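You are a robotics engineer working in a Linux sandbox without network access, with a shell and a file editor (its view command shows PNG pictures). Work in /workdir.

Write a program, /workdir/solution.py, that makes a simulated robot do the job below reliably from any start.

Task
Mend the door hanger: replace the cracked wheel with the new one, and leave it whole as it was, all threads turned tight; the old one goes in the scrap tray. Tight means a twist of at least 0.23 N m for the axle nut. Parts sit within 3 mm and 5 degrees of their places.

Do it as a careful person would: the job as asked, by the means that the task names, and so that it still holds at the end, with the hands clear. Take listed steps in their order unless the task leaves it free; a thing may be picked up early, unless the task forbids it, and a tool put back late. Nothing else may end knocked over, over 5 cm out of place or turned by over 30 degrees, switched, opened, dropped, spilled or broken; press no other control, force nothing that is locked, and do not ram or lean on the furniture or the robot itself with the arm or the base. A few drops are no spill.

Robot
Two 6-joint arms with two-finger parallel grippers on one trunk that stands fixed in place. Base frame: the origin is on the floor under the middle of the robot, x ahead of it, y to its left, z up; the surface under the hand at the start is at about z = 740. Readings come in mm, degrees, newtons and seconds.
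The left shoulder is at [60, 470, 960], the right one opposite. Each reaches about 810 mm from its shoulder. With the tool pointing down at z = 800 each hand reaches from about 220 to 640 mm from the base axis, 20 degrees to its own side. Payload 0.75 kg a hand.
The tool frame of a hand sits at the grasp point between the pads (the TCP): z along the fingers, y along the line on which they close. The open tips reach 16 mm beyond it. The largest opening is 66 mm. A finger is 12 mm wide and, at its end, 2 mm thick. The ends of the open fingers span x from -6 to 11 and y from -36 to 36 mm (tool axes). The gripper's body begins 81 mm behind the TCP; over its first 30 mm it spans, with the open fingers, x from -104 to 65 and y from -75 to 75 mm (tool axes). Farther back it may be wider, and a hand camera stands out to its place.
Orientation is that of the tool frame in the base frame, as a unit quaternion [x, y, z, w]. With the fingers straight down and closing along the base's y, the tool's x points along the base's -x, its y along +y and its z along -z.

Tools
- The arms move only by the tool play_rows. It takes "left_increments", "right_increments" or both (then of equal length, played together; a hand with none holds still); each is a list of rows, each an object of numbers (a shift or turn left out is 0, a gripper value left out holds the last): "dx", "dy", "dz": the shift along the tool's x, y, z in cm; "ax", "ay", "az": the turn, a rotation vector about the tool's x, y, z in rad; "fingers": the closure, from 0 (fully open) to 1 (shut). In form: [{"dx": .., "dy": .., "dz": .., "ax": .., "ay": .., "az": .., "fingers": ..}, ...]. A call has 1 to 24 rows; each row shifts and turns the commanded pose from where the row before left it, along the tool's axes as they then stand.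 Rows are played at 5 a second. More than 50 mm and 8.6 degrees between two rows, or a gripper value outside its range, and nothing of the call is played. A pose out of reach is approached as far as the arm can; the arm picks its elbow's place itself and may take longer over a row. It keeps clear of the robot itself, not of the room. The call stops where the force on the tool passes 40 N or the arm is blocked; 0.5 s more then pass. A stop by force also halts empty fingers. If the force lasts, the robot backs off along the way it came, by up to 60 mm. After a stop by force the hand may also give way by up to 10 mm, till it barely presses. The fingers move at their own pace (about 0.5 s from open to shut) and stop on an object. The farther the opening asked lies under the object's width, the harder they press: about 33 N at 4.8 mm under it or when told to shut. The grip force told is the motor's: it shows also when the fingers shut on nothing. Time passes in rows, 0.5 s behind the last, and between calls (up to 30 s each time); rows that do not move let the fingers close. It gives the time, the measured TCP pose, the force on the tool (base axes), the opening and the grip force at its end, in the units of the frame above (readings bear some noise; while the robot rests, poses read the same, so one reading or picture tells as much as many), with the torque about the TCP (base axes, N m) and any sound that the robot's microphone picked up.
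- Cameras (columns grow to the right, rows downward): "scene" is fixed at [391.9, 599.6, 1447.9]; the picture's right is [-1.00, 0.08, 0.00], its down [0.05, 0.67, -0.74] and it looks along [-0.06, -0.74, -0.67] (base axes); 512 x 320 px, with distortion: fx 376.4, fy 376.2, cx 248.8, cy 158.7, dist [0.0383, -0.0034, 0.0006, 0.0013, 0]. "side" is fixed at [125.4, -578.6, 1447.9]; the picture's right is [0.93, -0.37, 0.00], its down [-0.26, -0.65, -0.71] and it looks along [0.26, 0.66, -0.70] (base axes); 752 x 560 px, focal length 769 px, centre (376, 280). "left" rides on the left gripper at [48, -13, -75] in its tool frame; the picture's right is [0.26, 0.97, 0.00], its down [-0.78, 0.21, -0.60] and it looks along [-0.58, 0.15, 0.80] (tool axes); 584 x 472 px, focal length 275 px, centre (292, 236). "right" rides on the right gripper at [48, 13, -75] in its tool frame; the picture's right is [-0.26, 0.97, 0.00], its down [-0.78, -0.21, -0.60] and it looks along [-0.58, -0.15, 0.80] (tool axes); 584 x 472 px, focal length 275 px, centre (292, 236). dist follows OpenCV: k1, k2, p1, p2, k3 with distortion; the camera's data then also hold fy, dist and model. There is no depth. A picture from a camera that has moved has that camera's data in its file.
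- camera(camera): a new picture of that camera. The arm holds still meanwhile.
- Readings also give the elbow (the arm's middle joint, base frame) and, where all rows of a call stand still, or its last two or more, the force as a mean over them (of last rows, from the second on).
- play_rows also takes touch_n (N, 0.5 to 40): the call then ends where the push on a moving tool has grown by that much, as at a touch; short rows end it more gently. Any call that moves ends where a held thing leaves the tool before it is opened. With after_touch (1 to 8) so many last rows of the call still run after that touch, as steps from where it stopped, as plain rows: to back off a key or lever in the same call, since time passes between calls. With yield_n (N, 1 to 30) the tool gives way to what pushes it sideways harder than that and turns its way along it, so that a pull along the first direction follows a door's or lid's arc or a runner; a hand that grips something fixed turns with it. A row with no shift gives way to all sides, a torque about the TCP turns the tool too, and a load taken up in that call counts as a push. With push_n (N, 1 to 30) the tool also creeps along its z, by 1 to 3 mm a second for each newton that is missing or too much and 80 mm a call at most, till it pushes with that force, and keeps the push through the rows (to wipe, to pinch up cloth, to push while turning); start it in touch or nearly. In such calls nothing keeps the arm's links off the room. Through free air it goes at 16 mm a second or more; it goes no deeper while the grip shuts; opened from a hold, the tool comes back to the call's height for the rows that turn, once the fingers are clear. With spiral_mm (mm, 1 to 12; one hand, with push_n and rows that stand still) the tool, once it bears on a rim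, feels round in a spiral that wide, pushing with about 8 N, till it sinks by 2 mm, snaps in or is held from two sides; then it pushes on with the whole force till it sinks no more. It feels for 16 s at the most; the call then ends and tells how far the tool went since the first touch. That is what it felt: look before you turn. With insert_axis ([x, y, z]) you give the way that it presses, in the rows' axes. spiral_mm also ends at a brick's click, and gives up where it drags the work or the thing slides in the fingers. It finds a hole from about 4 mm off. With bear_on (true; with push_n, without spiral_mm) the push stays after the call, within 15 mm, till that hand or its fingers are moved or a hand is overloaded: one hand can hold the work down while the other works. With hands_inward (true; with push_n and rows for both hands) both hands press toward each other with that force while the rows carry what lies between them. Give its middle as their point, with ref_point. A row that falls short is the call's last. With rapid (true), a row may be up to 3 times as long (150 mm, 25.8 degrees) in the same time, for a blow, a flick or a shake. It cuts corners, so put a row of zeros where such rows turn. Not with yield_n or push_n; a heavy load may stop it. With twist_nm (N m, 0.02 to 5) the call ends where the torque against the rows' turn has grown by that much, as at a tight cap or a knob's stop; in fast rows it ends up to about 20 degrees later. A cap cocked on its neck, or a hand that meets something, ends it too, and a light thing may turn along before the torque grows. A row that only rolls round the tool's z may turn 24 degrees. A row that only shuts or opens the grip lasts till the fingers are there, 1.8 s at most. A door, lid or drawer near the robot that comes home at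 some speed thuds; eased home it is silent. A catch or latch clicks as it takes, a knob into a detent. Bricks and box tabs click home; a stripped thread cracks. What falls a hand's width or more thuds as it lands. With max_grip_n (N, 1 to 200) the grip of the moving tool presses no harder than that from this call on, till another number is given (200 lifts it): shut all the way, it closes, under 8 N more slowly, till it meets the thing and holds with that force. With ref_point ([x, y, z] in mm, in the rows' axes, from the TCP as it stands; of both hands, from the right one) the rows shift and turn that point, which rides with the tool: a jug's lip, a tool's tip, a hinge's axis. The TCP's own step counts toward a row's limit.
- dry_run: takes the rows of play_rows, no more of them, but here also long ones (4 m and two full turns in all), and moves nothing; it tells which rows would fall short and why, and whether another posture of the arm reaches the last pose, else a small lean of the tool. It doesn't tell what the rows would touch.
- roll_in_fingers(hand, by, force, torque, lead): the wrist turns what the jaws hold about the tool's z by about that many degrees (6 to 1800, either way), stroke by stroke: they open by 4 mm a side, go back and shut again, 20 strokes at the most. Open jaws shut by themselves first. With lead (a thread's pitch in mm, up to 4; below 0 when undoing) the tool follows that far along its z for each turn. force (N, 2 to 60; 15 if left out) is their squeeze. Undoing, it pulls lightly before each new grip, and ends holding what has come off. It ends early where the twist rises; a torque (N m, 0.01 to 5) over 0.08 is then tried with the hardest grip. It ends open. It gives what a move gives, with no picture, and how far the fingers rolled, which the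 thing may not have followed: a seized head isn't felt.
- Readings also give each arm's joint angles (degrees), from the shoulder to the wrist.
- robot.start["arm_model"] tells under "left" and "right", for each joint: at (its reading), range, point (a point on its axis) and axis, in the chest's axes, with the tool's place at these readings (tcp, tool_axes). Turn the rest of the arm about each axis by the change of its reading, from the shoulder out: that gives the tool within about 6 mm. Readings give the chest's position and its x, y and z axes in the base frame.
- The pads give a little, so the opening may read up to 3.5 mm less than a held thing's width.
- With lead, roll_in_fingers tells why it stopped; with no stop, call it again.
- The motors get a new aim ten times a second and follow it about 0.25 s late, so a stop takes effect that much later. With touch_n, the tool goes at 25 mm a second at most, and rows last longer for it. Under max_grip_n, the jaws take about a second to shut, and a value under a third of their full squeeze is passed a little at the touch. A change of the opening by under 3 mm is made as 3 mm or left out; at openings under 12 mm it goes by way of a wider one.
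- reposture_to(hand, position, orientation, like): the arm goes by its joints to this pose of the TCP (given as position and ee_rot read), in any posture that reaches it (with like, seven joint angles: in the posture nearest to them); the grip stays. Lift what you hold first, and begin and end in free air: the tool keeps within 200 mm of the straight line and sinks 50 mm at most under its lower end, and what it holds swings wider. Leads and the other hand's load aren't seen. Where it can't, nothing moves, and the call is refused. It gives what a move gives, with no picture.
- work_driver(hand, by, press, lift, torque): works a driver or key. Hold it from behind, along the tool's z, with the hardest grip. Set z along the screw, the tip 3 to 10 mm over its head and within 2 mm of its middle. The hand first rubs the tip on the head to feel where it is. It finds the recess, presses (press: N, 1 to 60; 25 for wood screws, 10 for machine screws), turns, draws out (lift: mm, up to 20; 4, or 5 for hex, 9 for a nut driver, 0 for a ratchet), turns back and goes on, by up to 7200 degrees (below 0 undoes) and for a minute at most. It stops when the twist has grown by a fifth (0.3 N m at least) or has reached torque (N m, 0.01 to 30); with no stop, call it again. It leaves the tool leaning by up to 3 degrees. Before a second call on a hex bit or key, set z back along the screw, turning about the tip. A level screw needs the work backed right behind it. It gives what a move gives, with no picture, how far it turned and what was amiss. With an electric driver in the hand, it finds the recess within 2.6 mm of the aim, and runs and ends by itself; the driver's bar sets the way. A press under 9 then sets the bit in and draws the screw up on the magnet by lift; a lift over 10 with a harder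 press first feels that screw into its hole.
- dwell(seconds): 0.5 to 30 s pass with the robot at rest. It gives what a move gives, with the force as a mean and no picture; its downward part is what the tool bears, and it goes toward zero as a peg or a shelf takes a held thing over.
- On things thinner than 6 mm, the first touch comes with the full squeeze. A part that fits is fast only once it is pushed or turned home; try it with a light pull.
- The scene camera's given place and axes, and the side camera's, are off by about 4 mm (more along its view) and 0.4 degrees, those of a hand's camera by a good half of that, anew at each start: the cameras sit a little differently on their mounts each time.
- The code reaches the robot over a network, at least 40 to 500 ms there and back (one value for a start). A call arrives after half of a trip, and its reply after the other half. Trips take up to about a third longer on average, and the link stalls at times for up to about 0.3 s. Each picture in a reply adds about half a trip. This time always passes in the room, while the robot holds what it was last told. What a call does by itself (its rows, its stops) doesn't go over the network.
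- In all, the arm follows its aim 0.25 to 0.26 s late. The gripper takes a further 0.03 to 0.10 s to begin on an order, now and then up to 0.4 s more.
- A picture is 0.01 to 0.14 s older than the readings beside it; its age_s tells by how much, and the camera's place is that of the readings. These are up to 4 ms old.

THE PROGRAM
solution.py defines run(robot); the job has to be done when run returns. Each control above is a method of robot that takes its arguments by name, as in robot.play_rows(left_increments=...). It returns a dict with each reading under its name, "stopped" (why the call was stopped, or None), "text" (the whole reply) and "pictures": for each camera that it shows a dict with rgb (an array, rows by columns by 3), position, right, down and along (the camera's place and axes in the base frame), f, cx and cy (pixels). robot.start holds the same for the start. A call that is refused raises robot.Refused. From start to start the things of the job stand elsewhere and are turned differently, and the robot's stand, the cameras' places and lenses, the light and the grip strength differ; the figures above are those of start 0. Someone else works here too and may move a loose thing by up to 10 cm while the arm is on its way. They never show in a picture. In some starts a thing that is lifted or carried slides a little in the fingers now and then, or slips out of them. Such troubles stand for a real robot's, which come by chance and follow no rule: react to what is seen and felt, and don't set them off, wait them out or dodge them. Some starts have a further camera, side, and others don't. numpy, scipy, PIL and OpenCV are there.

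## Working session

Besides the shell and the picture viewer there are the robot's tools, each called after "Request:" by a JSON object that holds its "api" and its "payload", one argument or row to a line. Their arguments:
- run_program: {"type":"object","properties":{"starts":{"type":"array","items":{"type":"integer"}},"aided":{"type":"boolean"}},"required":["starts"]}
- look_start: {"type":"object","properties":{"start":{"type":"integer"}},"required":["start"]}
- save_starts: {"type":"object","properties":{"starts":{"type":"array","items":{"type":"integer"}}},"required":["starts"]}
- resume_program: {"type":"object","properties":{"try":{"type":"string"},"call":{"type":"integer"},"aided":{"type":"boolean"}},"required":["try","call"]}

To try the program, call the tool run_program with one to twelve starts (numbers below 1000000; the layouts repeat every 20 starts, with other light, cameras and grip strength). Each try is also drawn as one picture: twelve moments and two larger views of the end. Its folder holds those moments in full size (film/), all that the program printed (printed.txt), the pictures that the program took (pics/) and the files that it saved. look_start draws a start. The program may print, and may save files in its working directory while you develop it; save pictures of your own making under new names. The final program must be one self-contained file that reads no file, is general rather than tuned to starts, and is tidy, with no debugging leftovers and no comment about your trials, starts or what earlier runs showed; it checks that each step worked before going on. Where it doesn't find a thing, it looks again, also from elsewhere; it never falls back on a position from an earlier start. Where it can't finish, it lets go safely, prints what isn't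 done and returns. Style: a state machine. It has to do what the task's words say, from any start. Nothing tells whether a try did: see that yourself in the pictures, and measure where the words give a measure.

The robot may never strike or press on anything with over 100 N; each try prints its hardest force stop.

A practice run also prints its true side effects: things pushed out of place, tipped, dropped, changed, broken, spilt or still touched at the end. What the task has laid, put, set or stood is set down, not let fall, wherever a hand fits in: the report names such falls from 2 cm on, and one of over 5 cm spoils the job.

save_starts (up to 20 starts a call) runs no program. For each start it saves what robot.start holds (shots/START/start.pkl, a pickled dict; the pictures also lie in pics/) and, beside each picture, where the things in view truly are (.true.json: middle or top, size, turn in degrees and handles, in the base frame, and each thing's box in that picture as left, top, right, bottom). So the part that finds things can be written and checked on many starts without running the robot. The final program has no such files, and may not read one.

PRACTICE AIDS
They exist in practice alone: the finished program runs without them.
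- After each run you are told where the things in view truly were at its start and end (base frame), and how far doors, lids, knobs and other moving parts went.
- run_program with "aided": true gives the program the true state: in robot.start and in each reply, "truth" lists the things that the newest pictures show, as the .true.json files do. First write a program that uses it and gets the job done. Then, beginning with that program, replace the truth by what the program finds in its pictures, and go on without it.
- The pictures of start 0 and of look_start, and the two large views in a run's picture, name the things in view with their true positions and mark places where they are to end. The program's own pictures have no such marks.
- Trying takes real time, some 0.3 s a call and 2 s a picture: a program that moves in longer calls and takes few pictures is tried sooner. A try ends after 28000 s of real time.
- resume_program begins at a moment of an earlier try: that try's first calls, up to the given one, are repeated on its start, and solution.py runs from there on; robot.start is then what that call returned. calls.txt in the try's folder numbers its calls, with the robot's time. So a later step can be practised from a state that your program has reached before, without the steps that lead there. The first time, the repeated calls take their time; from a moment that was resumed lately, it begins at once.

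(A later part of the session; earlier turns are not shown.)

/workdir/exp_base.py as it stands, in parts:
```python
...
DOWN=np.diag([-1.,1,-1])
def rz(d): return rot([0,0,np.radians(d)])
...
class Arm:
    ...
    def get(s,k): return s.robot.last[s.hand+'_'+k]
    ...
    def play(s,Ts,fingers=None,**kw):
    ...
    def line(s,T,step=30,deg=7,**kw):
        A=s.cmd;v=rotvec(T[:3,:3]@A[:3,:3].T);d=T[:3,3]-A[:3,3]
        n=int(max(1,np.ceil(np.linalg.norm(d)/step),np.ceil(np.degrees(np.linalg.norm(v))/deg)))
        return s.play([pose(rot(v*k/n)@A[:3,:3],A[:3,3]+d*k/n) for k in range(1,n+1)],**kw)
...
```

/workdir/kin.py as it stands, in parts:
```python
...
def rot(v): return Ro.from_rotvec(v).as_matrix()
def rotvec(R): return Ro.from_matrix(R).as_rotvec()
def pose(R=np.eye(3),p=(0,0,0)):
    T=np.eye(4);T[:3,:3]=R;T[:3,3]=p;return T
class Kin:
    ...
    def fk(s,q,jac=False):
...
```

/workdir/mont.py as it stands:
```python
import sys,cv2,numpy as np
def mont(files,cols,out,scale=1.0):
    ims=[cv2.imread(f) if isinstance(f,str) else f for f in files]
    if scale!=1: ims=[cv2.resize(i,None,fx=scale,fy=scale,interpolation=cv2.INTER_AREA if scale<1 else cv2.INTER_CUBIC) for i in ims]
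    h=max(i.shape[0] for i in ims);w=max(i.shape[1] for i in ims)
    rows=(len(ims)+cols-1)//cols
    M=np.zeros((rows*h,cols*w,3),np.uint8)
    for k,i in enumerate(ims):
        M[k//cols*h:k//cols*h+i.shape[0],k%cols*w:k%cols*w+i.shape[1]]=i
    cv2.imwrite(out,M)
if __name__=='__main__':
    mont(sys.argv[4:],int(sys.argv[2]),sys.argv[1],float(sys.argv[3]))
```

```bash
cd /workdir; d=$(ls -d runs/* | tail -1); cat $d/printed.txt | head -66
```

```text
z .2 up
[-0.4   1.5   0.3   0.   -0.11  0.  ] [ 0.14  0.39 -0.83 -0.06  0.37  0.11] [-0.14  1.12  1.   -0.05 -0.29 -0.07]
[-0.4   1.3  -0.1   0.   -0.11  0.  ] [ 0.13  0.42 -0.81 -0.06  0.37  0.1 ] [-0.15  1.01  0.86 -0.01 -0.26 -0.02]
[-0.3   1.1  -0.2  -0.11  0.    0.  ] [ 0.1   0.41 -0.77 -0.06  0.36  0.09] [-0.31  1.09  0.85 -0.01 -0.23 -0.05]
[-0.2   1.   -0.3  -0.11  0.    0.  ] [ 0.09  0.42 -0.76 -0.06  0.36  0.09] [-0.21  1.01 -0.14  0.    0.21 -0.01]
[-0.1   1.   -0.2  -0.11  0.    0.  ] [ 0.09  0.41 -0.77 -0.06  0.36  0.08] [-0.12  0.81 -0.25 -0.07  0.18  0.01]
[ 0.    1.   -0.2  -0.11 -0.11  0.  ] [ 0.09  0.43 -0.81 -0.1   0.38  0.09] [ 0.05  1.   -0.09 -0.01  0.15  0.01]
[-0.4   0.8   0.4  -0.11  0.    0.  ] [ 0.09  0.43 -0.92 -0.04  0.58  0.09] [-0.03  0.79 -0.36 -0.03 -0.05 -0.05]
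[-0.3   0.8   0.3  -0.11  0.    0.  ] [ 0.08  0.44 -0.93 -0.04  0.57  0.08] [-0.1   0.74  0.14 -0.04 -0.04 -0.02]
[-0.3   0.8   0.2  -0.11  0.    0.  ] [ 0.1   0.47 -0.96 -0.1   0.58  0.09] [-0.24  0.71  0.13 -0.02 -0.05 -0.02]
[-0.2   0.7   0.2  -0.11  0.    0.  ] [ 0.09  0.47 -0.95 -0.1   0.59  0.09] [-0.19  0.67 -0.24 -0.03  0.23 -0.06]
[-0.1   0.7   0.2  -0.11  0.   -0.11] [ 0.08  0.49 -1.   -0.09  0.61  0.13] [-0.01  0.58 -0.25 -0.05  0.2  -0.01]
[ 0.    0.7   0.3  -0.11  0.   -0.11] [ 0.07  0.48 -1.   -0.1   0.61  0.13] [ 0.13  0.65 -0.17 -0.02  0.19 -0.04]
tb .3
[ 0.    0.7   0.3  -0.11  0.   -0.11] [ 0.07  0.51 -1.06 -0.1   0.65  0.13] [-0.04  0.61 -0.14  0.01  0.19  0.01]
[ 0.1   0.7   0.3  -0.11  0.   -0.11] [ 0.06  0.51 -1.07 -0.1   0.64  0.12] [-0.16  0.39 -0.2  -0.03  0.13 -0.01]
[ 0.1   0.7   0.3  -0.11  0.   -0.11] [ 0.06  0.51 -1.07 -0.1   0.64  0.12] [-0.01  0.56 -0.07 -0.    0.16 -0.01]
[ 0.3   0.7   0.2  -0.11  0.   -0.11] [ 0.05  0.53 -1.08 -0.1   0.61  0.12] [-0.08  0.43 -0.11 -0.03  0.13 -0.05]
[ 0.3   0.6   0.2  -0.11  0.   -0.11] [ 0.04  0.52 -1.07 -0.1   0.63  0.12] [-0.15  0.47 -0.06 -0.03  0.1  -0.05]
[ 0.3   0.6   0.2  -0.11  0.   -0.11] [ 0.04  0.52 -1.07 -0.1   0.63  0.12] [-0.14  0.44 -0.05 -0.    0.11 -0.01]
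[ 0.4   0.6   0.1  -0.11  0.   -0.11] [ 0.04  0.58 -1.16 -0.1   0.67  0.11] [-0.05  0.61  0.08 -0.04  0.08 -0.  ]
[ 0.4   0.6   0.   -0.11  0.   -0.11] [ 0.04  0.59 -1.16 -0.1   0.66  0.11] [-0.07  0.86  0.22 -0.02  0.11 -0.01]
tb 1
[ 0.4   0.5   0.   -0.23  0.   -0.11] [ 0.04  0.59 -1.16 -0.13  0.68  0.11] [-0.05  0.26 -0.06 -0.02  0.1   0.01]
[ 0.4   0.5  -0.1  -0.23  0.   -0.11] [ 0.04  0.6  -1.16 -0.13  0.68  0.11] [ 0.01  0.43  0.04 -0.02  0.06  0.01]
[ 0.4   0.5  -0.1  -0.23  0.   -0.11] [ 0.04  0.6  -1.16 -0.13  0.68  0.11] [-0.1   0.38  0.03 -0.03  0.09 -0.02]
[ 0.4   0.4  -0.2  -0.23  0.   -0.11] [ 0.03  0.62 -1.18 -0.13  0.72  0.11] [-0.01  0.55  0.12  0.02  0.03 -0.03]
[ 0.5   0.4  -0.3  -0.23  0.   -0.11] [ 0.03  0.63 -1.19 -0.13  0.71  0.11] [-0.15  0.58  0.17 -0.03  0.08 -0.  ]
[ 0.5   0.4  -0.3  -0.23  0.   -0.11] [ 0.03  0.63 -1.19 -0.13  0.71  0.11] [-0.06  0.23 -0.04  0.01  0.04 -0.  ]
[ 0.4   0.3  -0.4  -0.23  0.   -0.11] [ 0.03  0.63 -1.17 -0.13  0.72  0.11] [-0.22  0.37  0.06 -0.01  0.01 -0.03]
[ 0.4   0.2  -0.5  -0.23  0.   -0.11] [ 0.03  0.64 -1.16 -0.14  0.73  0.11] [-0.09  0.32  0.04  0.01  0.03 -0.  ]
[ 0.4   0.2  -0.5  -0.23  0.   -0.11] [ 0.03  0.64 -1.16 -0.14  0.73  0.11] [-0.05  0.32  0.05 -0.06  0.03 -0.06]
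[ 0.4   0.2  -0.6  -0.23  0.   -0.11] [ 0.03  0.65 -1.16 -0.14  0.72  0.11] [ 0.02  0.46  0.12 -0.02  0.06 -0.03]
[ 0.2   0.   -1.4  -0.34  0.11 -0.11] [ 0.03  0.69 -1.1  -0.12  0.72  0.11] [-0.03  0.39  0.65 -0.   -0.29  0.01]
[ 0.2   0.   -1.   -0.34  0.11 -0.11] [ 0.03  0.67 -1.13 -0.12  0.76  0.11] [ 0.18  0.4  -0.72 -0.01  0.3  -0.02]
tb roll
[ 0.1  -0.2  -2.6  -0.34  0.11 -0.23] [ 0.02  0.7  -0.87 -0.12  0.54  0.21] [ 0.06  0.12  0.05  0.01  0.29 -0.05]
[ 0.7   0.6   1.4  -0.11  0.   -0.46] [ 0.02  0.71 -1.66 -0.11  1.05  0.48] [-0.06  0.92  0.64 -0.06 -0.28 -0.06]
[ 0.7   0.6   1.1  -0.11  0.   -0.34] [ 0.01  0.7  -1.6  -0.11  1.    0.31] [ 0.02  0.68  0.62 -0.   -0.26 -0.07]
[ 0.7   0.6   0.8  -0.11  0.   -0.46] [ 0.02  0.71 -1.56 -0.11  0.95  0.48] [-0.    0.97  0.78 -0.01 -0.25 -0.04]
[ 0.4   0.4   2.   -0.23  0.   -0.23] [ 0.04  0.7  -1.76 -0.14  1.26  0.28] [-0.22  0.87 -0.49 -0.02  0.28 -0.01]
[ 0.7   0.8   1.5  -0.11 -0.11 -0.34] [ 0.04  0.75 -1.77 -0.15  1.1   0.38] [-0.06  0.98  0.64 -0.   -0.31 -0.05]
[ 0.8   0.9   2.5  -0.11 -0.11 -0.34] [ 0.03  0.72 -1.89 -0.14  1.2   0.32] [-0.04  0.82 -0.58 -0.02  0.28 -0.01]
[ 0.4   0.5   2.5  -0.23  0.   -0.11] [ 0.04  0.75 -1.96 -0.14  1.41  0.17] [-0.01  0.48 -0.01 -0.01  0.3  -0.03]
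[ 0.    0.   -1.9  -0.34  0.11 -0.23] [ 0.05  0.76 -1.14 -0.13  0.74  0.34] [-0.    0.14 -0.25  0.    0.27 -0.04]
[ 0.6   0.6   1.5  -0.23  0.   -0.34] [ 0.03  0.78 -1.82 -0.13  1.2   0.32] [-0.08  0.67  0.66 -0.03 -0.23 -0.02]
[ 0.3   0.3   1.9  -0.34  0.11 -0.34] [ 0.04  0.81 -1.97 -0.13  1.45  0.38] [-0.12  1.39 -0.29 -0.07  0.28 -0.03]
[ 0.5   0.5   2.1  -0.23  0.   -0.46] [ 0.03  0.81 -1.99 -0.13  1.4   0.43] [-0.14  1.09 -0.41  0.    0.06 -0.02]
radial .2 in
[ 0.2  -0.4  -2.4  -0.46  0.23 -0.34] [ 0.    0.88 -1.27 -0.12  0.89  0.37] [ 0.14  0.14  0.74 -0.04 -0.3  -0.02]
[ 0.1  -0.5  -2.6  -0.46  0.23 -0.34] [ 0.01  0.86 -1.2  -0.12  0.86  0.37] [-0.1  -0.    0.6  -0.01 -0.24 -0.04]
[ 0.1  -0.5  -2.7  -0.46  0.23 -0.34] [ 0.01  0.87 -1.2  -0.12  0.86  0.37] [ 0.05  0.    0.53 -0.03 -0.24 -0.05]
[ 0.1  -0.6  -2.9  -0.46  0.23 -0.34] [ 0.    0.86 -1.15 -0.12  0.82  0.37] [ 0.1  -0.04  0.43 -0.   -0.22 -0.02]
[-0.3  -0.6  -2.7  -0.46  0.23 -0.34] [ 0.03  0.8  -1.07 -0.12  0.83  0.38] [ 0.2  -0.14  0.33 -0.04 -0.2   0.04]
[-0.3  -0.6  -2.8  -0.46  0.23 -0.34] [ 0.03  0.81 -1.07 -0.12  0.82  0.38] [ 0.09  0.17  0.43  0.   -0.19 -0.03]
[-0.9  -1.8  -7.1  -0.8   0.34 -0.34] [ 0.02  0.83 -0.29 -0.15  0.38  0.32] [-0.13 -0.67  0.57 -0.01 -0.29  0.01]
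[-0.9  -1.9  -7.2  -0.92  0.46 -0.34] [ 0.01  0.84 -0.29 -0.14  0.4   0.32] [ 0.12 -0.96  0.39 -0.01 -0.25 -0.03]
[-1.   -2.   -7.2  -0.92  0.46 -0.34] [ 0.02  0.79 -0.18 -0.14  0.35  0.32] [ 0.03 -1.01  0.27 -0.03 -0.29 -0.05]
[ -2.2   -3.5  -11.9   -1.15   0.69  -0.23] [ 0.02  0.79  0.73 -0.13 -0.08  0.27] [-0.06 -1.58  0.34 -0.03 -0.32 -0.01]
[ -2.2   -3.5  -11.9   -1.15   0.69  -0.23] [ 0.02  0.77  0.76 -0.13 -0.1   0.27] [-0.08 -1.84  0.22 -0.04 -0.27 -0.01]
[ -2.2   -3.6  -11.8   -1.15   0.69  -0.23] [ 0.02  0.73  0.82 -0.13 -0.12  0.27] [-0.04 -1.79  0.15  0.02 -0.24 -0.02]
10x.1 up
[ -2.7   -4.4  -13.4   -1.38   0.92  -0.23] [ 0.01  0.64  1.31 -0.11 -0.31  0.26] [-0.11 -2.49 -0.72 -0.03  0.1  -0.03]
[ -2.7   -4.4  -12.4   -1.38   0.8   -0.23] [ 0.02  0.58  1.24 -0.14 -0.2   0.27] [ 0.02 -2.21 -1.21 -0.02  0.25 -0.02]
[ -2.5   -4.2  -10.1   -1.26   0.8   -0.23] [-0.    0.49  0.98 -0.1   0.07  0.26] [ 0.03 -2.06 -1.41  0.    0.27 -0.02]
[-2.3  -4.   -8.7  -1.26  0.69 -0.34] [ 0.    0.42  0.85 -0.13  0.16  0.31] [ 0.02 -1.78 -1.04 -0.03  0.01  0.02]
```

```bash
cd /workdir; cat > e5.py <<'E'
def main(robot):
    a=Arm(robot,'right');l=Arm(robot,'left')
    A=np.array([t for t in robot.start['truth'] if t['name']=='cracked wheel'][0]['centre'])
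    l.line(pose(DOWN,[300,380,1050]))
    rng=np.random.default_rng(1)
    p=robot.start['pictures']['right']
    X=np.linalg.inv(a.T)@pose(np.array([p['right'],p['down'],p['along']]).T,p['position'])
    a.line(pose(DOWN,[330,-300,880]))
    for f in (0,0.3,0.6,0.85,0):
        a.play([a.cmd]*2,fingers=f);robot.camera(camera='right')
    P=[]
    while len(P)<30:
        near=len(P)>=18
        t=np.array([A[0],A[1],0])+(rng.uniform([-40,-90,872],[10,10,890]) if near else rng.uniform([-200,-250,880],[0,60,1000]))
        T=pose(rot(np.r_[rng.uniform(-.35,.35,2),0]*(0.6 if near else 1))@rz(rng.uniform(-60,100))@DOWN,t)
        if np.linalg.norm(t-200*T[:3,2]-a.K.pt[1])>597: continue
        c=np.linalg.inv(T@X)@np.r_[A+[0,-30,0],1];u=c[:2]/c[2]*275+[292,236]
        if 200<u[0]<380 and 60<u[1]<220: P.append(T)
    for T in P:
        a.line(T);a.play([T]*2);robot.camera(camera='right')
    a.line(pose(DOWN,[330,-300,980]))
E
cat kin.py exp_base.py e5.py > solution.py
```

```text
(no output)
```

Request:
{"api": "run_program", "payload": {
  "starts": [0,3,6],
  "aided": true
}}

```text
start 0: the program ran to its end; ended at 144 s after 103 calls; force stops 0; side effects: none; picture: runs/008_start0/film.png
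truly, at the start (base frame, mm): new wheel middle [397.0, -204.0, 751.0], turned 19.0 degrees; cheek plate middle [470.0, -177.0, 818.0], turned -90.0 degrees; axle nut middle [470.0, -145.0, 826.0], turned -90.0 degrees; axle nut middle [470.0, -209.0, 826.0], turned -90.0 degrees; cracked wheel middle [470.0, -145.0, 794.0], turned -90.0 degrees; scrap top [355.0, 138.0, 744.0], turned -96.0 degrees; scrap tray middle [355.0, 138.0, 754.0], turned -96.0 degrees; star knob middle [340.0, 249.0, 754.0], turned 0.0 degrees; thumb nut middle [267.0, 242.0, 749.0], turned 0.0 degrees; brass liner middle [420.0, 259.0, 762.0], turned 0.0 degrees; drill bushing middle [480.0, 259.0, 763.0], turned 0.0 degrees; hanger strap middle [470.0, -93.0, 801.0], turned -90.0 degrees; brass liner middle [420.0, 321.0, 762.0], turned 0.0 degrees; star knob middle [340.0, 329.0, 754.0], turned 0.0 degrees; thick washer middle [270.0, 305.0, 744.0], turned 0.0 degrees; stop pin middle [540.0, 259.0, 772.0], turned 0.0 degrees
truly, at the end (base frame, mm): new wheel middle [397.0, -204.0, 751.0], turned 19.0 degrees; cheek plate middle [470.0, -177.0, 818.0], turned -90.0 degrees; axle nut middle [470.0, -145.0, 826.0], turned -90.0 degrees; axle nut middle [470.0, -209.0, 826.0], turned -90.0 degrees; cracked wheel middle [470.0, -145.0, 794.0], turned -90.0 degrees; scrap top [355.0, 138.0, 744.0], turned -96.0 degrees; combination spanner middle [283.0, -180.0, 757.0], turned -88.0 degrees; spanner rest middle [283.0, -180.0, 747.0], turned -88.0 degrees; nylon liner middle [348.0, -470.0, 748.0], turned -115.0 degrees; star knob middle [340.0, 329.0, 754.0], turned 0.0 degrees; hanger strap middle [470.0, -93.0, 801.0], turned -90.0 degrees; thick washer middle [270.0, 365.0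, 744.0], turned 0.0 degrees; brass liner middle [420.0, 321.0, 762.0], turned 0.0 degrees; bolt guide middle [480.0, -460.0, 751.0], turned -84.0 degrees; thick washer middle [270.0, 305.0, 744.0], turned 0.0 degrees; star knob middle [340.0, 249.0, 754.0], turned 0.0 degrees

start 3: the program ran to its end; ended at 155 s after 103 calls; force stops 0; side effects: none; picture: runs/008_start3/film.png
truly, at the start (base frame, mm): new wheel middle [416.0, -343.0, 751.0], turned -125.0 degrees; cheek plate middle [520.0, -127.0, 818.0], turned -90.0 degrees; axle nut middle [520.0, -95.0, 826.0], turned -90.0 degrees; axle nut middle [520.0, -159.0, 826.0], turned -90.0 degrees; cracked wheel middle [520.0, -95.0, 794.0], turned -90.0 degrees; scrap top [334.0, 152.0, 744.0], turned -71.0 degrees; combination spanner middle [417.0, -112.0, 757.0], turned -64.0 degrees; spanner rest middle [416.0, -113.0, 747.0], turned -64.0 degrees; scrap tray middle [334.0, 152.0, 754.0], turned -71.0 degrees; hanger strap middle [520.0, -43.0, 801.0], turned -90.0 degrees; thumb nut middle [317.0, 292.0, 749.0], turned 0.0 degrees; star knob middle [390.0, 299.0, 754.0], turned 0.0 degrees; thick washer middle [320.0, 355.0, 744.0], turned 0.0 degrees; brass liner middle [470.0, 309.0, 762.0], turned 0.0 degrees; nylon liner middle [398.0, -420.0, 748.0], turned -115.0 degrees; star knob middle [390.0, 379.0, 754.0], turned 0.0 degrees
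truly, at the end (base frame, mm): new wheel middle [416.0, -343.0, 751.0], turned -125.0 degrees; cheek plate middle [520.0, -127.0, 818.0], turned -90.0 degrees; axle nut middle [520.0, -95.0, 826.0], turned -90.0 degrees; axle nut middle [520.0, -159.0, 826.0], turned -90.0 degrees; cracked wheel middle [520.0, -95.0, 794.0], turned -90.0 degrees; scrap top [334.0, 152.0, 744.0], turned -71.0 degrees; nylon liner middle [398.0, -420.0, 748.0], turned -115.0 degrees; combination spanner middle [417.0, -112.0, 757.0], turned -64.0 degrees; star knob middle [390.0, 379.0, 754.0], turned 0.0 degrees; thick washer middle [320.0, 355.0, 744.0], turned 0.0 degrees; thick washer middle [320.0, 415.0, 744.0], turned 0.0 degrees; spanner rest middle [416.0, -113.0, 747.0], turned -64.0 degrees; nylon liner middle [410.0, -495.0, 748.0], turned -75.0 degrees; thumb nut middle [317.0, 292.0, 749.0], turned 0.0 degrees; star knob middle [390.0, 299.0, 754.0], turned 0.0 degrees; rubber buffer middle [340.0, -520.0, 749.0], turned 0.0 degrees

start 6: the program ran to its end; ended at 106 s after 103 calls; force stops 0; side effects: none; picture: runs/008_start6/film.png
truly, at the start (base frame, mm): new wheel middle [322.0, -224.0, 751.0], turned 172.0 degrees; cheek plate middle [470.0, -77.0, 818.0], turned -90.0 degrees; axle nut middle [470.0, -45.0, 826.0], turned -90.0 degrees; axle nut middle [470.0, -109.0, 826.0], turned -90.0 degrees; cracked wheel middle [470.0, -45.0, 794.0], turned -90.0 degrees; scrap top [369.0, 194.0, 744.0], turned -99.0 degrees; combination spanner middle [356.0, -43.0, 757.0], turned -60.0 degrees; spanner rest middle [356.0, -43.0, 747.0], turned -60.0 degrees; hanger strap middle [470.0, 7.0, 801.0], turned -90.0 degrees; nylon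 liner middle [348.0, -370.0, 748.0], turned -115.0 degrees; bolt guide middle [480.0, -360.0, 751.0], turned -84.0 degrees; scrap tray middle [369.0, 194.0, 754.0], turned -99.0 degrees; bolt guide middle [490.0, -425.0, 751.0], turned -94.0 degrees; nylon liner middle [360.0, -445.0, 748.0], turned -75.0 degrees; leaflet middle [727.0, -36.0, 873.0], turned -97.0 degrees; thumb nut middle [267.0, 342.0, 749.0], turned 0.0 degrees
truly, at the end (base frame, mm): new wheel middle [322.0, -224.0, 751.0], turned 172.0 degrees; cheek plate middle [470.0, -77.0, 818.0], turned -90.0 degrees; axle nut middle [470.0, -45.0, 826.0], turned -90.0 degrees; axle nut middle [470.0, -109.0, 826.0], turned -90.0 degrees; cracked wheel middle [470.0, -45.0, 794.0], turned -90.0 degrees; scrap top [369.0, 194.0, 744.0], turned -99.0 degrees; nylon liner middle [348.0, -370.0, 748.0], turned -115.0 degrees; bolt guide middle [480.0, -360.0, 751.0], turned -84.0 degrees; nylon liner middle [360.0, -445.0, 748.0], turned -75.0 degrees; rubber buffer middle [290.0, -470.0, 749.0], turned 0.0 degrees; star knob middle [340.0, 349.0, 754.0], turned 0.0 degrees; star knob middle [340.0, 429.0, 754.0], turned 0.0 degrees; thumb nut middle [267.0, 342.0, 749.0], turned 0.0 degrees; bolt guide middle [490.0, -425.0, 751.0], turned -94.0 degrees; thick washer middle [270.0, 405.0, 744.0], turned 0.0 degrees; brass liner middle [420.0, 359.0, 762.0], turned 0.0 degrees
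```

```bash
cd /workdir; ls runs; d=runs/008_start0; python3 mont.py v/a.png 3 1 $(ls $d/pics/*right.png | tail -9)
```

```text
002_start0
003_start0
004_start1
005_start1
006_start1
007_start1
008_start0
008_start3
008_start6
```

View /workdir/v/a.png

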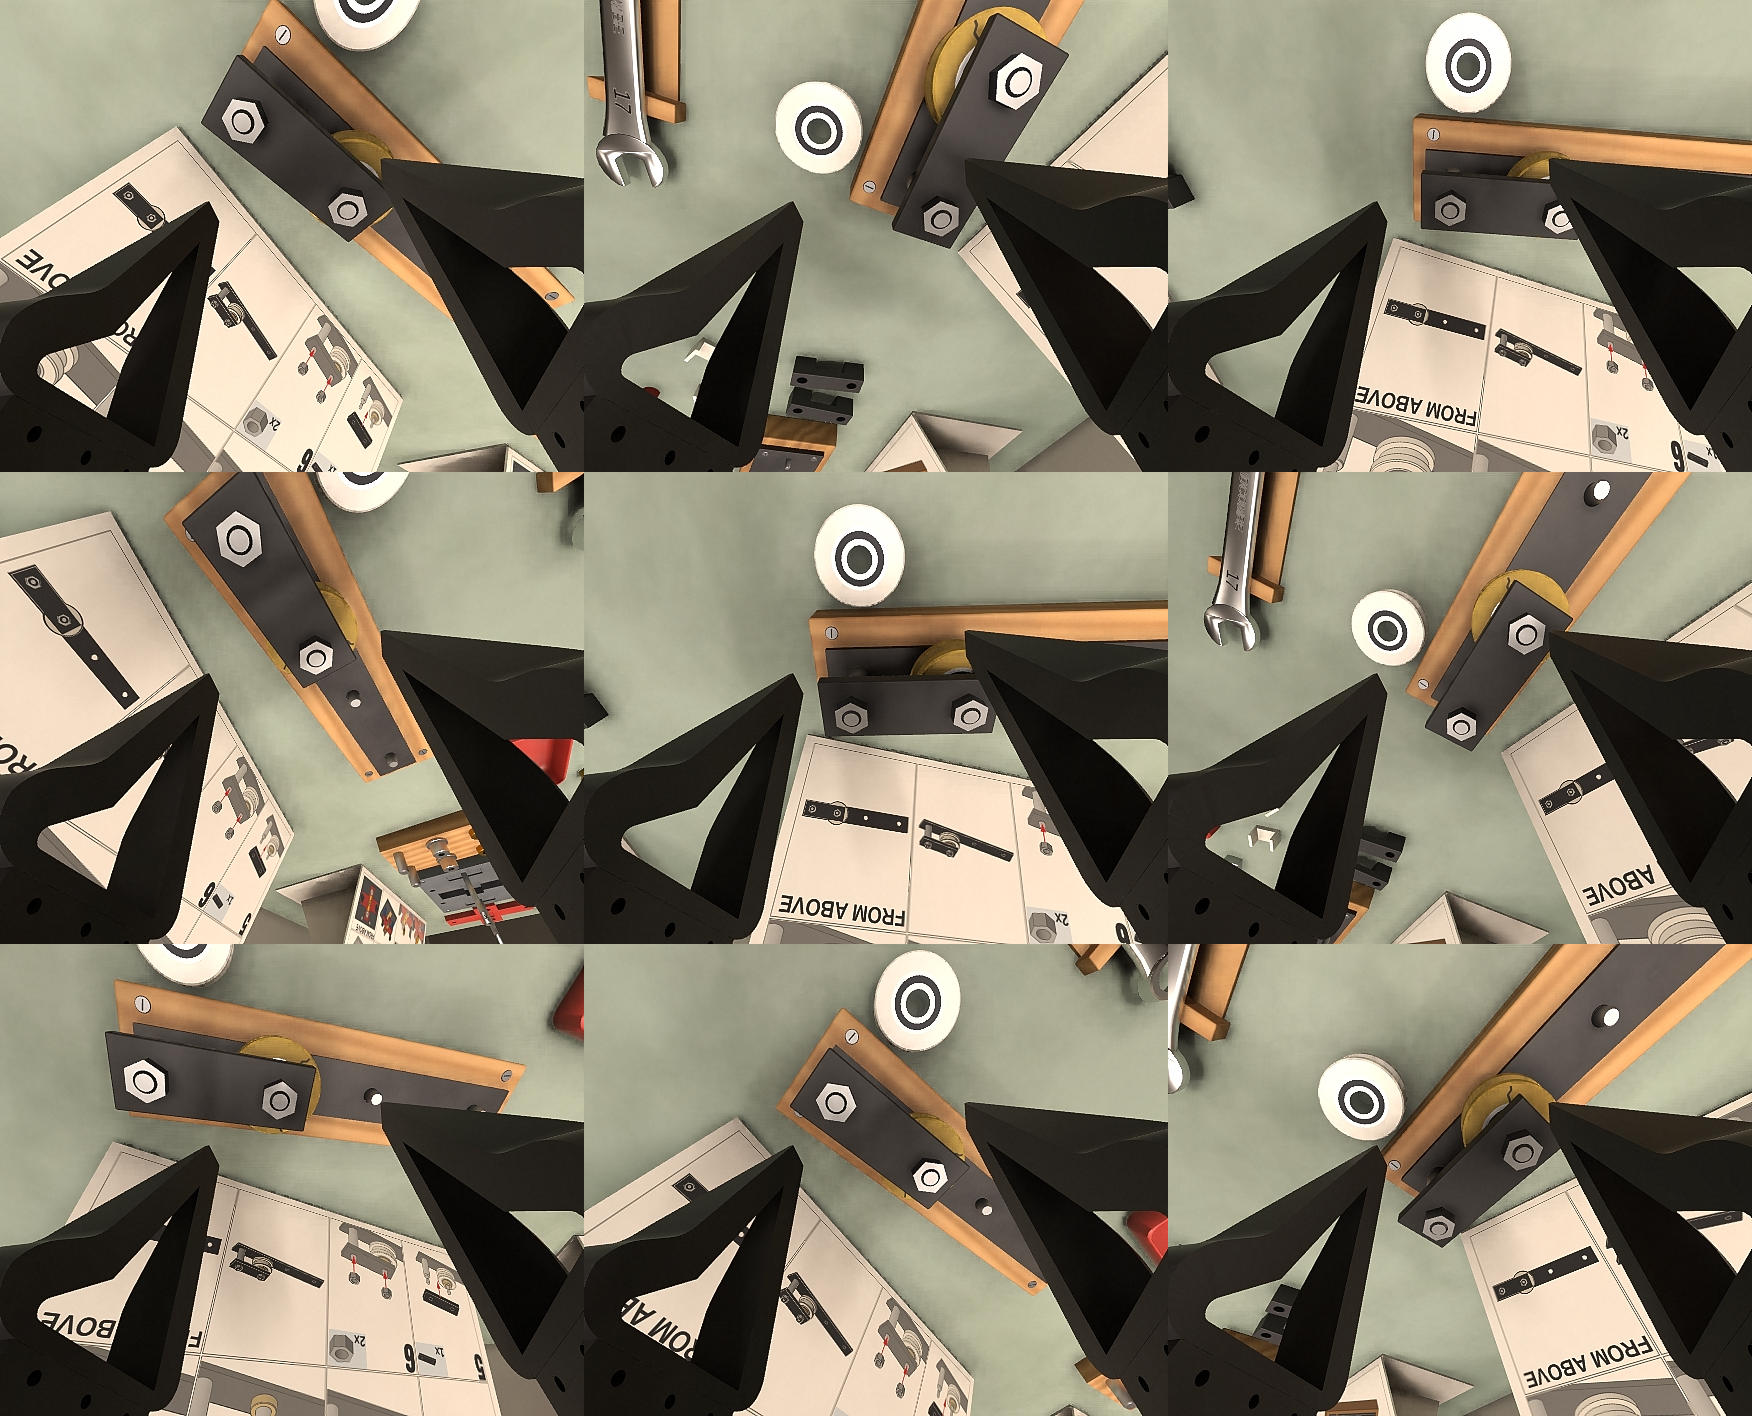

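```bash
cd /workdir; cat > dat.py <<'E'
from kin import *
import pickle,cv2
from mont import mont
np.set_printoptions(precision=2,suppress=True,linewidth=200)
def campose(p): return pose(Ro.from_matrix(np.array([p['right'],p['down'],p['along']]).T).as_matrix(),p['position'])
def load(run,hand='right'):
    L=pickle.load(open(f'runs/{run}/log.pkl','rb'));out=[];last=None
    for n,k,r in L:
        if 'time_s' in r: last=r
        if hand in r.get('pictures',{}):
            p=r['pictures'][hand]
            out.append(dict(rgb=p['rgb'],C=campose(p),f=p['f'],c=np.array([p['cx'],p['cy']]),w=last[hand+'_grip_width'],T=pose(Ro.from_quat(last[hand+'_ee_rot']).as_matrix(),last[hand+'_position']),q=np.radians(np.delete(last[hand+'_joint angles'],2)),truth=r.get('truth'),r=last))
    return L[0][2],out
E
python3 - <<'E'
from dat import *
ims=[]
for run in ('008_start0','008_start3','008_start6'):
    st,V=load(run)
    X=np.array([np.linalg.inv(v['T'])@v['C'] for v in V]);print(np.round(X.mean(0),4).tolist(),X[:,:3,3].std(0),V[0]['f'],V[0]['c'])
    for i in (1,2,3):
        print(V[i]['w'])
        ims.append(cv2.resize(np.clip(255*(V[i]['rgb'][130:260,180:420,::-1]/255)**.6,0,255).astype(np.uint8),None,fx=2.7,fy=2.7,interpolation=cv2.INTER_CUBIC))
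mont(ims,3,'v/a.png')
st,V=load('008_start3')
ims=[cv2.resize(V[i]['rgb'][0:290,140:460,::-1],None,fx=2,fy=2,interpolation=cv2.INTER_CUBIC) for i in (8,12,30)]
st,V=load('008_start6')
ims+=[cv2.resize(V[i]['rgb'][0:290,140:460,::-1],None,fx=2,fy=2,interpolation=cv2.INTER_CUBIC) for i in (9,14,31)]
mont(ims,3,'v/b.png')
E
```

```text
[[-0.2561, -0.7755, -0.577, 47.6868], [0.9666, -0.2059, -0.1523, 11.825], [-0.0007, -0.5968, 0.8024, -75.0174], [0.0, 0.0, 0.0, 1.0]] [0.73 0.33 0.22] 274.7 [292. 236.]
66.0
46.0
25.9
[[-0.2561, -0.7761, -0.5762, 48.3986], [0.9666, -0.2059, -0.1524, 12.5193], [-0.0004, -0.596, 0.803, -75.172], [0.0, 0.0, 0.0, 1.0]] [0.22 0.63 0.18] 274.7 [292. 236.]
65.9
46.1
26.0
[[-0.2556, -0.7765, -0.576, 48.4367], [0.9668, -0.2053, -0.1521, 12.4561], [-0.0002, -0.5957, 0.8032, -75.1232], [0.0, 0.0, 0.0, 1.0]] [0.22 0.61 0.19] 274.7 [292. 236.]
66.0
45.9
26.1
```

View /workdir/v/a.png

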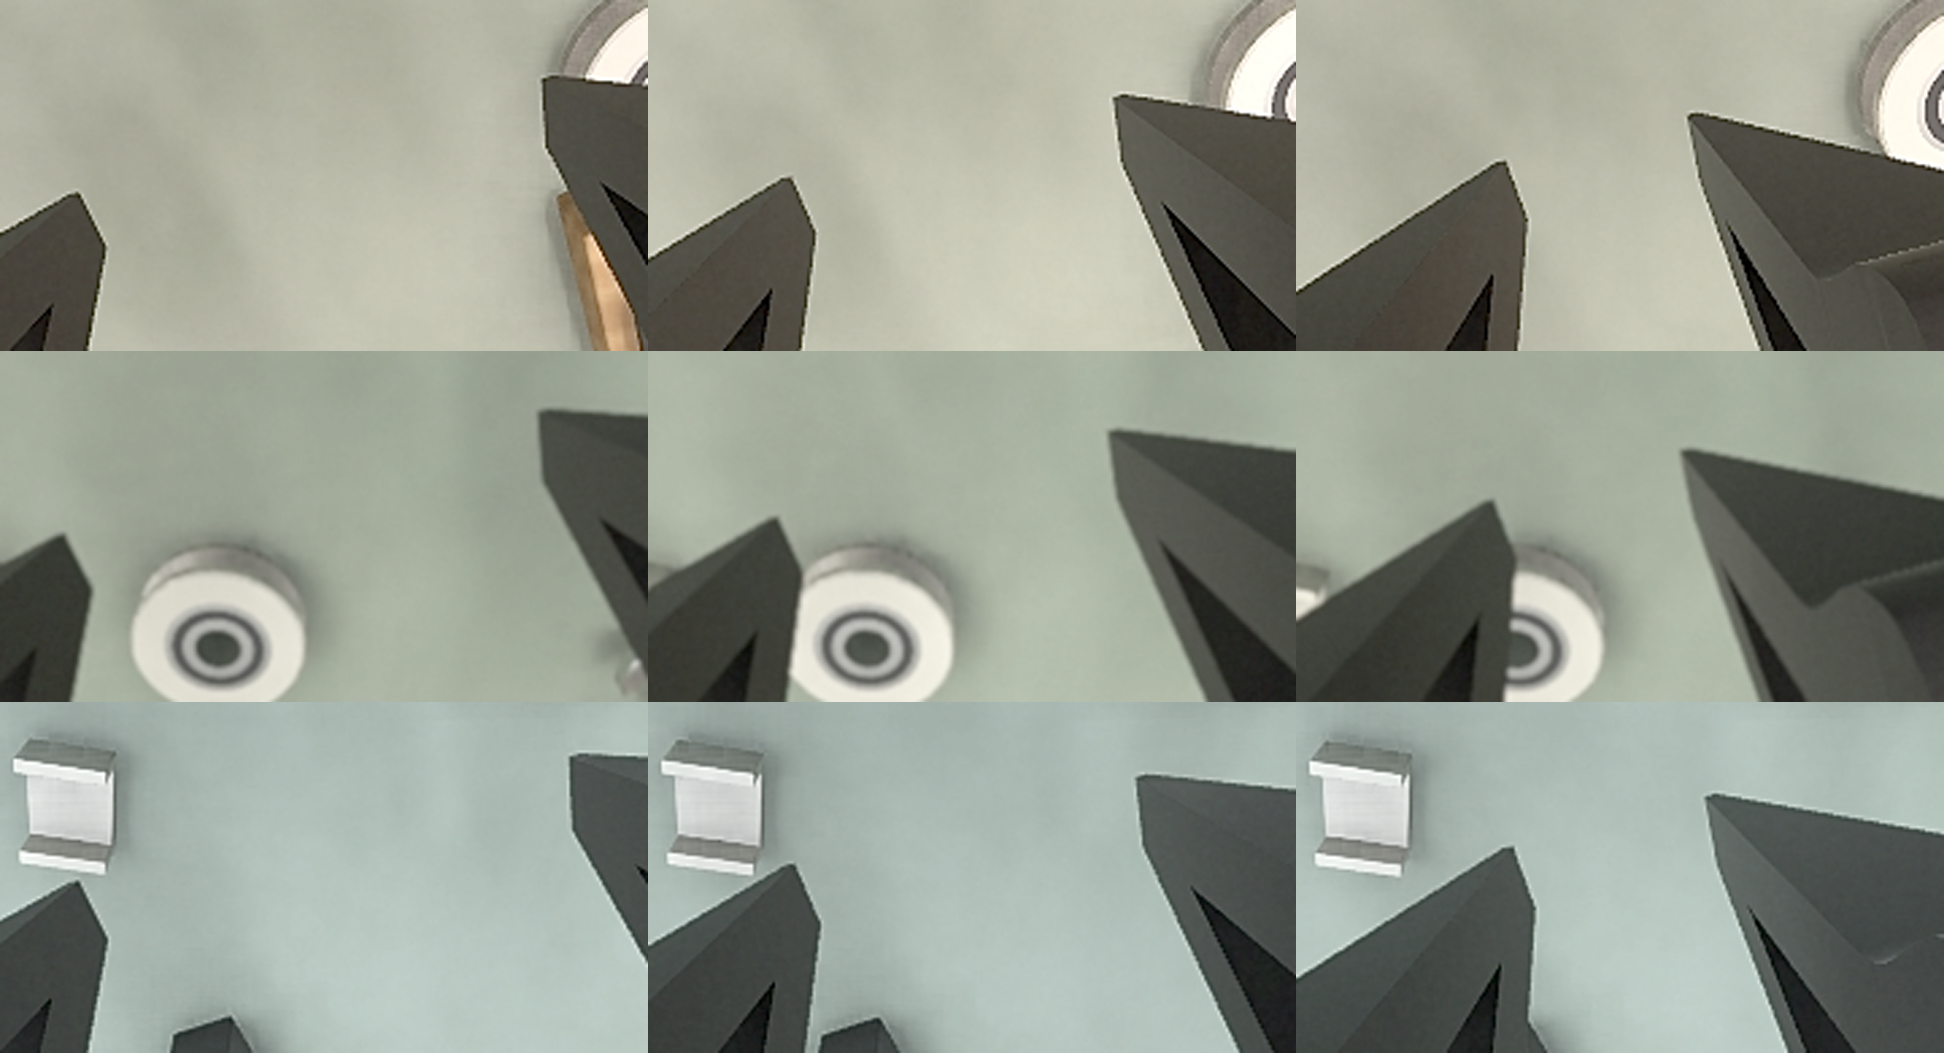

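View /workdir/v/b.png

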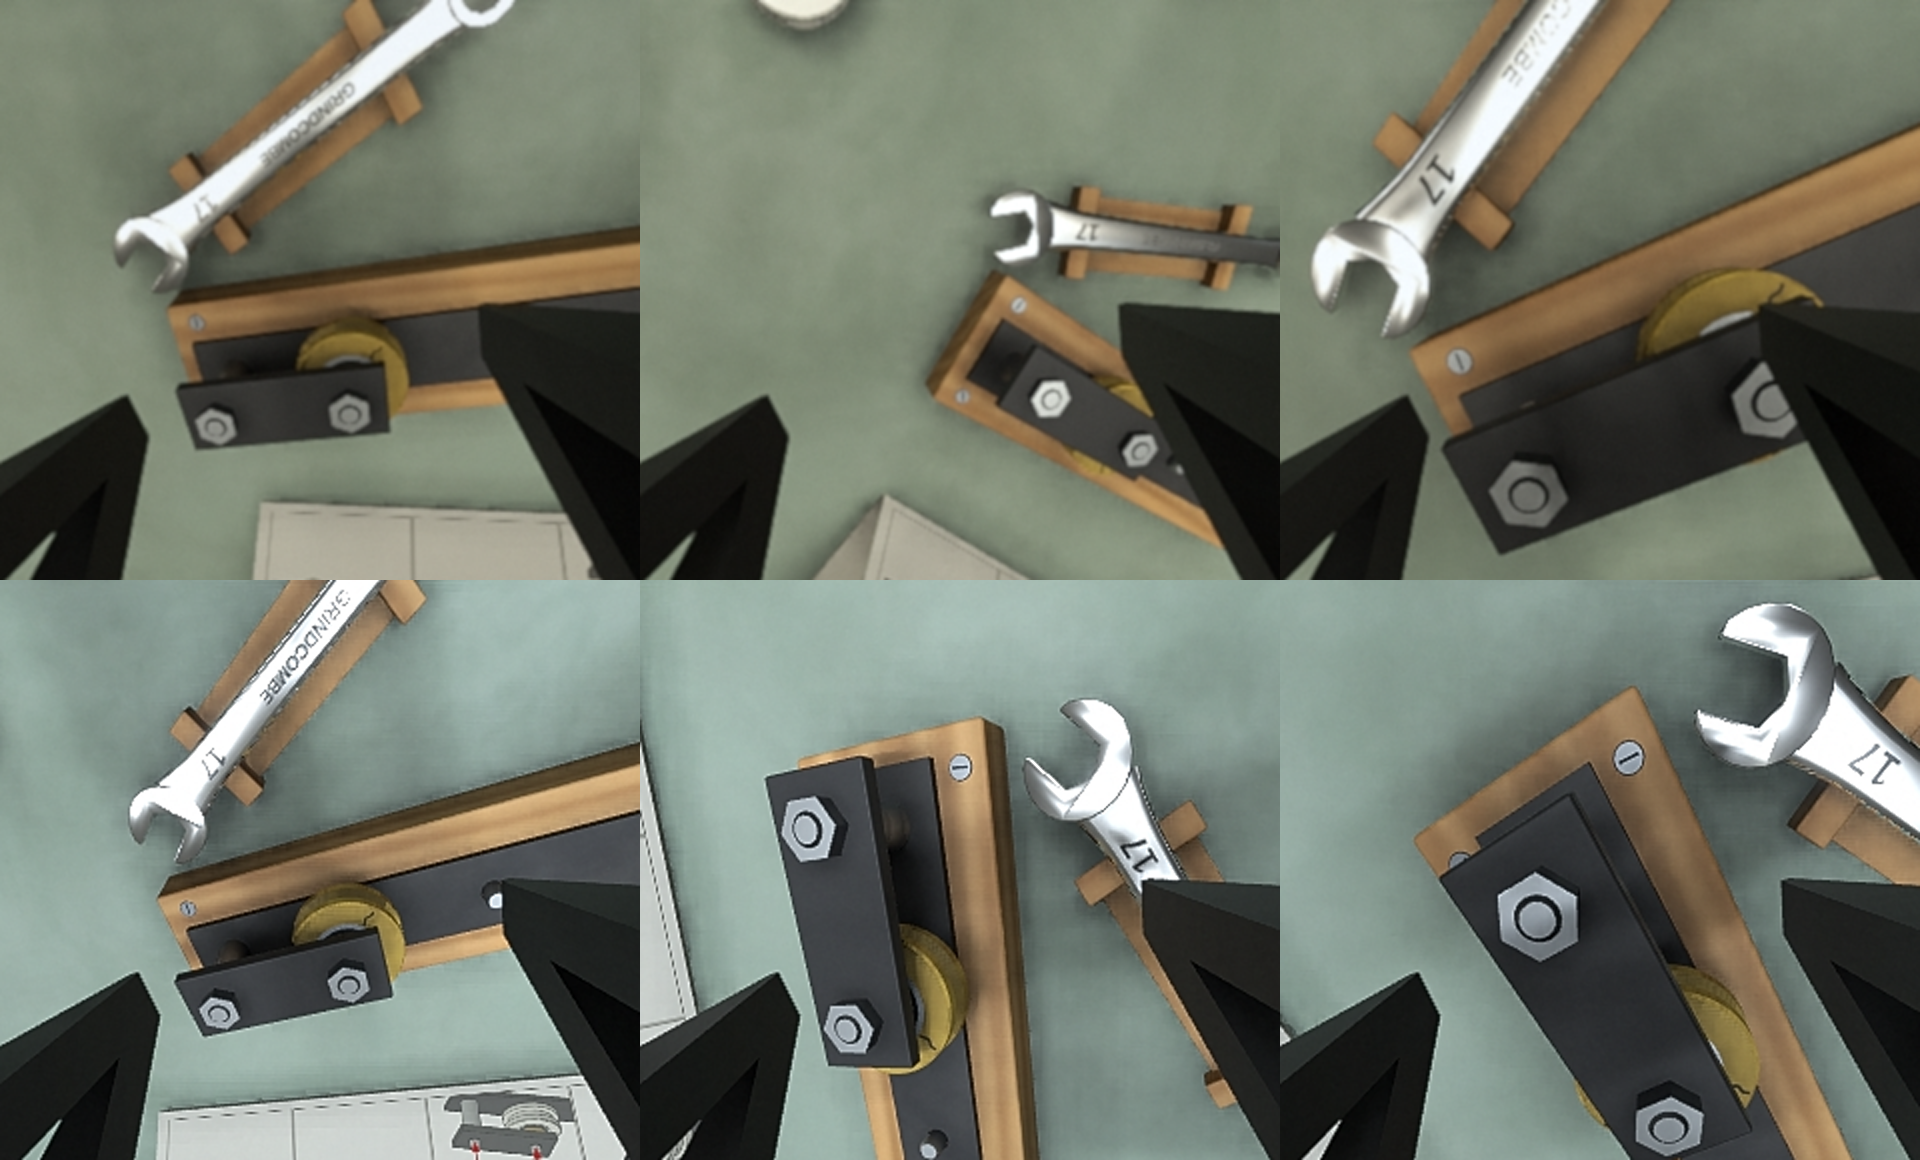

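```bash
cd /workdir; python3 - <<'E'
from dat import *
for run in ('008_start0','008_start3'):
    st,V=load(run);K=Kin(st,'right')
    for v in V[:20]:
        X=np.linalg.inv(v['T'])@v['C'];print(X[:3,3],np.degrees(rotvec(X[:3,:3])),np.degrees(v['q']),K.fk(v['q'])[:3,3]-v['T'][:3,3])
E
```

```text
[ 47.23  11.69 -74.91] [-25.69 -33.4  100.83] [50.   6.3 74.7 -0.1 99.7 49.8] [ 0.02 -0.03 -0.09]
[ 47.53  11.49 -75.08] [-25.69 -33.26 100.82] [ 32.4   2.5 122.3   0.1  54.3  32.2] [-0.16  0.23  0.62]
[ 47.5   11.69 -75.25] [-25.74 -33.31 100.91] [ 32.1   2.5 122.4   0.4  54.2  31.7] [ 0.14 -0.33  0.59]
[ 47.31  11.74 -74.97] [-25.73 -33.34 100.9 ] [ 32.1   2.8 122.4   0.4  54.2  31.7] [ 0.21 -0.34  0.11]
[ 47.36  11.44 -75.01] [-25.7  -33.32 100.88] [ 32.2   2.8 122.4   0.1  54.2  32. ] [ 0.36 -0.29  0.3 ]
[ 47.26  11.54 -74.87] [-25.65 -33.25 100.86] [ 32.2   2.8 122.5   0.4  54.1  31.7] [-0.15 -0.33  0.08]
[ 47.13  11.51 -75.19] [-25.76 -33.39 100.91] [ 55.2  12.3 102.7 -15.1  58.8  58. ] [ 0.08 -0.06  0.28]
[ 48.69  12.63 -74.95] [-25.7  -33.46 100.8 ] [ 43.   27.3  74.2 -16.3  75.1 -48.5] [-0.65  0.11  0.24]
[ 47.61  11.69 -74.82] [-25.66 -33.27 100.78] [ 45.3  -7.7 118.9   4.2  47.   25.4] [-0.11  0.06 -0.06]
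[ 46.84  11.8  -75.13] [-25.67 -33.29 100.75] [ 43.1  49.4  32.   -0.2 113.2  68.7] [ 0.23 -0.69  0.65]
[ 46.86  11.94 -74.86] [-25.82 -33.36 100.92] [37.2 28.4 67.9 -3.6 90.7 65.7] [ 0.29 -0.26  0.15]
[ 47.25  11.61 -74.88] [-25.64 -33.39 100.77] [48.  26.9 72.  -5.1 85.6 50.1] [ 0.38 -0.39  0.5 ]
[ 48.41  12.08 -75.28] [-25.76 -33.47 100.79] [ 23.9  12.7 105.9   9.6  43.7 -39.3] [-0.54 -0.14  0.09]
[ 48.91  12.25 -74.93] [-25.77 -33.47 100.83] [ 44.5  20.1  85.3  -8.5  76.7 -43.5] [-0.17 -0.66  0.11]
[ 47.22  12.01 -75.37] [-25.64 -33.44 100.86] [ 28.2   6.  118.8  10.2  32.   31.9] [-0.38  0.16  0.74]
[ 47.98  11.78 -75.18] [-25.72 -33.35 100.77] [ 17.4  23.6  72.7   8.   94.  -23.5] [-0.25 -0.17  0.11]
[ 47.37  11.78 -75.17] [-25.77 -33.31 100.83] [ 38.   39.   52.5   0.5 102.5  57.9] [ 0.2  -0.45  0.27]
[ 46.53  12.1  -75.62] [-25.71 -33.22 100.81] [30.9 40.7 51.9 21.1 96.5 87.8] [ 0.06 -0.41  0.48]
[ 49.09  12.31 -74.79] [-25.72 -33.37 100.77] [ 51.   27.2  88.7 -26.7  72.1 -32.9] [-0.41 -0.4   0.16]
[ 48.47  11.85 -74.57] [-25.81 -33.33 100.86] [ 51.    5.3 101.4 -13.3  76.3 -17.9] [-0.16  0.09  0.28]
[ 48.33  12.01 -75.21] [-25.69 -33.25 100.75] [51.  12.1 74.8  0.1 93.6 51.2] [-0.26  0.18  0.62]
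[ 48.28  11.85 -74.78] [-25.66 -33.35 100.8 ] [ 32.3   3.6 122.6   0.3  53.9  32. ] [ 0.2   0.19 -0.08]
[ 48.25  12.14 -75.28] [-25.65 -33.37 100.85] [ 32.2   3.6 122.7   0.3  53.9  31.8] [-0.16  0.07 -0.1 ]
[ 48.25  12.24 -75.28] [-25.62 -33.36 100.86] [ 32.2   3.6 122.7   0.3  53.9  31.8] [0.04 0.37 0.  ]
[ 48.15  12.14 -75.38] [-25.62 -33.34 100.8 ] [ 32.2   3.6 122.8   0.3  53.9  31.7] [-0.31  0.12 -0.32]
[ 48.83  12.04 -75.28] [-25.62 -33.32 100.85] [ 32.1   3.5 122.8   0.3  53.9  31.6] [-0.3  -0.08  0.34]
[ 48.26  13.75 -75.11] [-25.81 -33.37 100.85] [ 42.9  44.6  44.4 -15.2  86.8 -51.8] [ 0.14 -0.01 -0.33]
[ 48.79  12.27 -75.41] [-25.53 -33.34 100.81] [ 45.2   5.2 104.    4.4  48.9  25.7] [ 0.08  0.12 -0.31]
[ 48.5   11.91 -75.22] [-25.57 -33.35 100.72] [47.3 42.5 42.  -4.8 97.4 47.6] [0.17 0.11 0.04]
[ 48.34  13.28 -75.19] [-25.76 -33.27 100.87] [ 26.7  24.4  88.7   8.2  48.9 -35.3] [-0.04  0.86  0.56]
[ 48.41  13.13 -75.05] [-25.72 -33.19 100.87] [ 44.7  35.1  60.1  -8.   87.  -45.2] [ 0.31 -0.17 -0.38]
[ 48.18  11.61 -75.36] [-25.63 -33.27 100.79] [ 31.1  17.5 102.7   7.5  36.4  37.2] [-0.25 -0.07 -0.25]
[ 48.59  12.76 -74.97] [-25.58 -33.36 100.8 ] [ 21.   39.9  44.9   9.3 104.8 -18.4] [0.05 0.43 0.08]
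[ 48.21  13.63 -75.25] [-25.79 -33.22 100.83] [ 50.3  40.   64.6 -25.6  80.8 -38.5] [ 0.12 -0.43  0.05]
[ 48.15  13.15 -75.11] [-25.65 -33.41 100.77] [ 50.   18.7  83.  -12.7  81.1 -20. ] [0.   0.57 0.33]
[ 48.85  12.36 -75.07] [-25.65 -33.3  100.85] [32.2 18.4 90.   4.1 60.   8. ] [ 0.05 -0.19  0.02]
[ 48.16  11.84 -74.61] [-25.69 -33.45 100.88] [28.2 33.8 67.4 22.  84.2 49.2] [-0.46  0.15 -0.3 ]
[ 48.63  13.27 -75.11] [-25.61 -33.27 100.78] [ 46.8  44.8  51.4 -22.1  90.4 -12.3] [-0.13  0.02 -0.05]
[ 48.34  13.47 -75.22] [-25.64 -33.31 100.84] [ 39.3  46.6  41.7  -1.   90.7 -40.2] [ 0.22 -0.01  0.45]
[ 48.35  13.5  -75.17] [-25.81 -33.3  100.79] [ 57.3  34.   80.2 -26.1  74.8 -13.2] [0.16 0.31 0.35]
```

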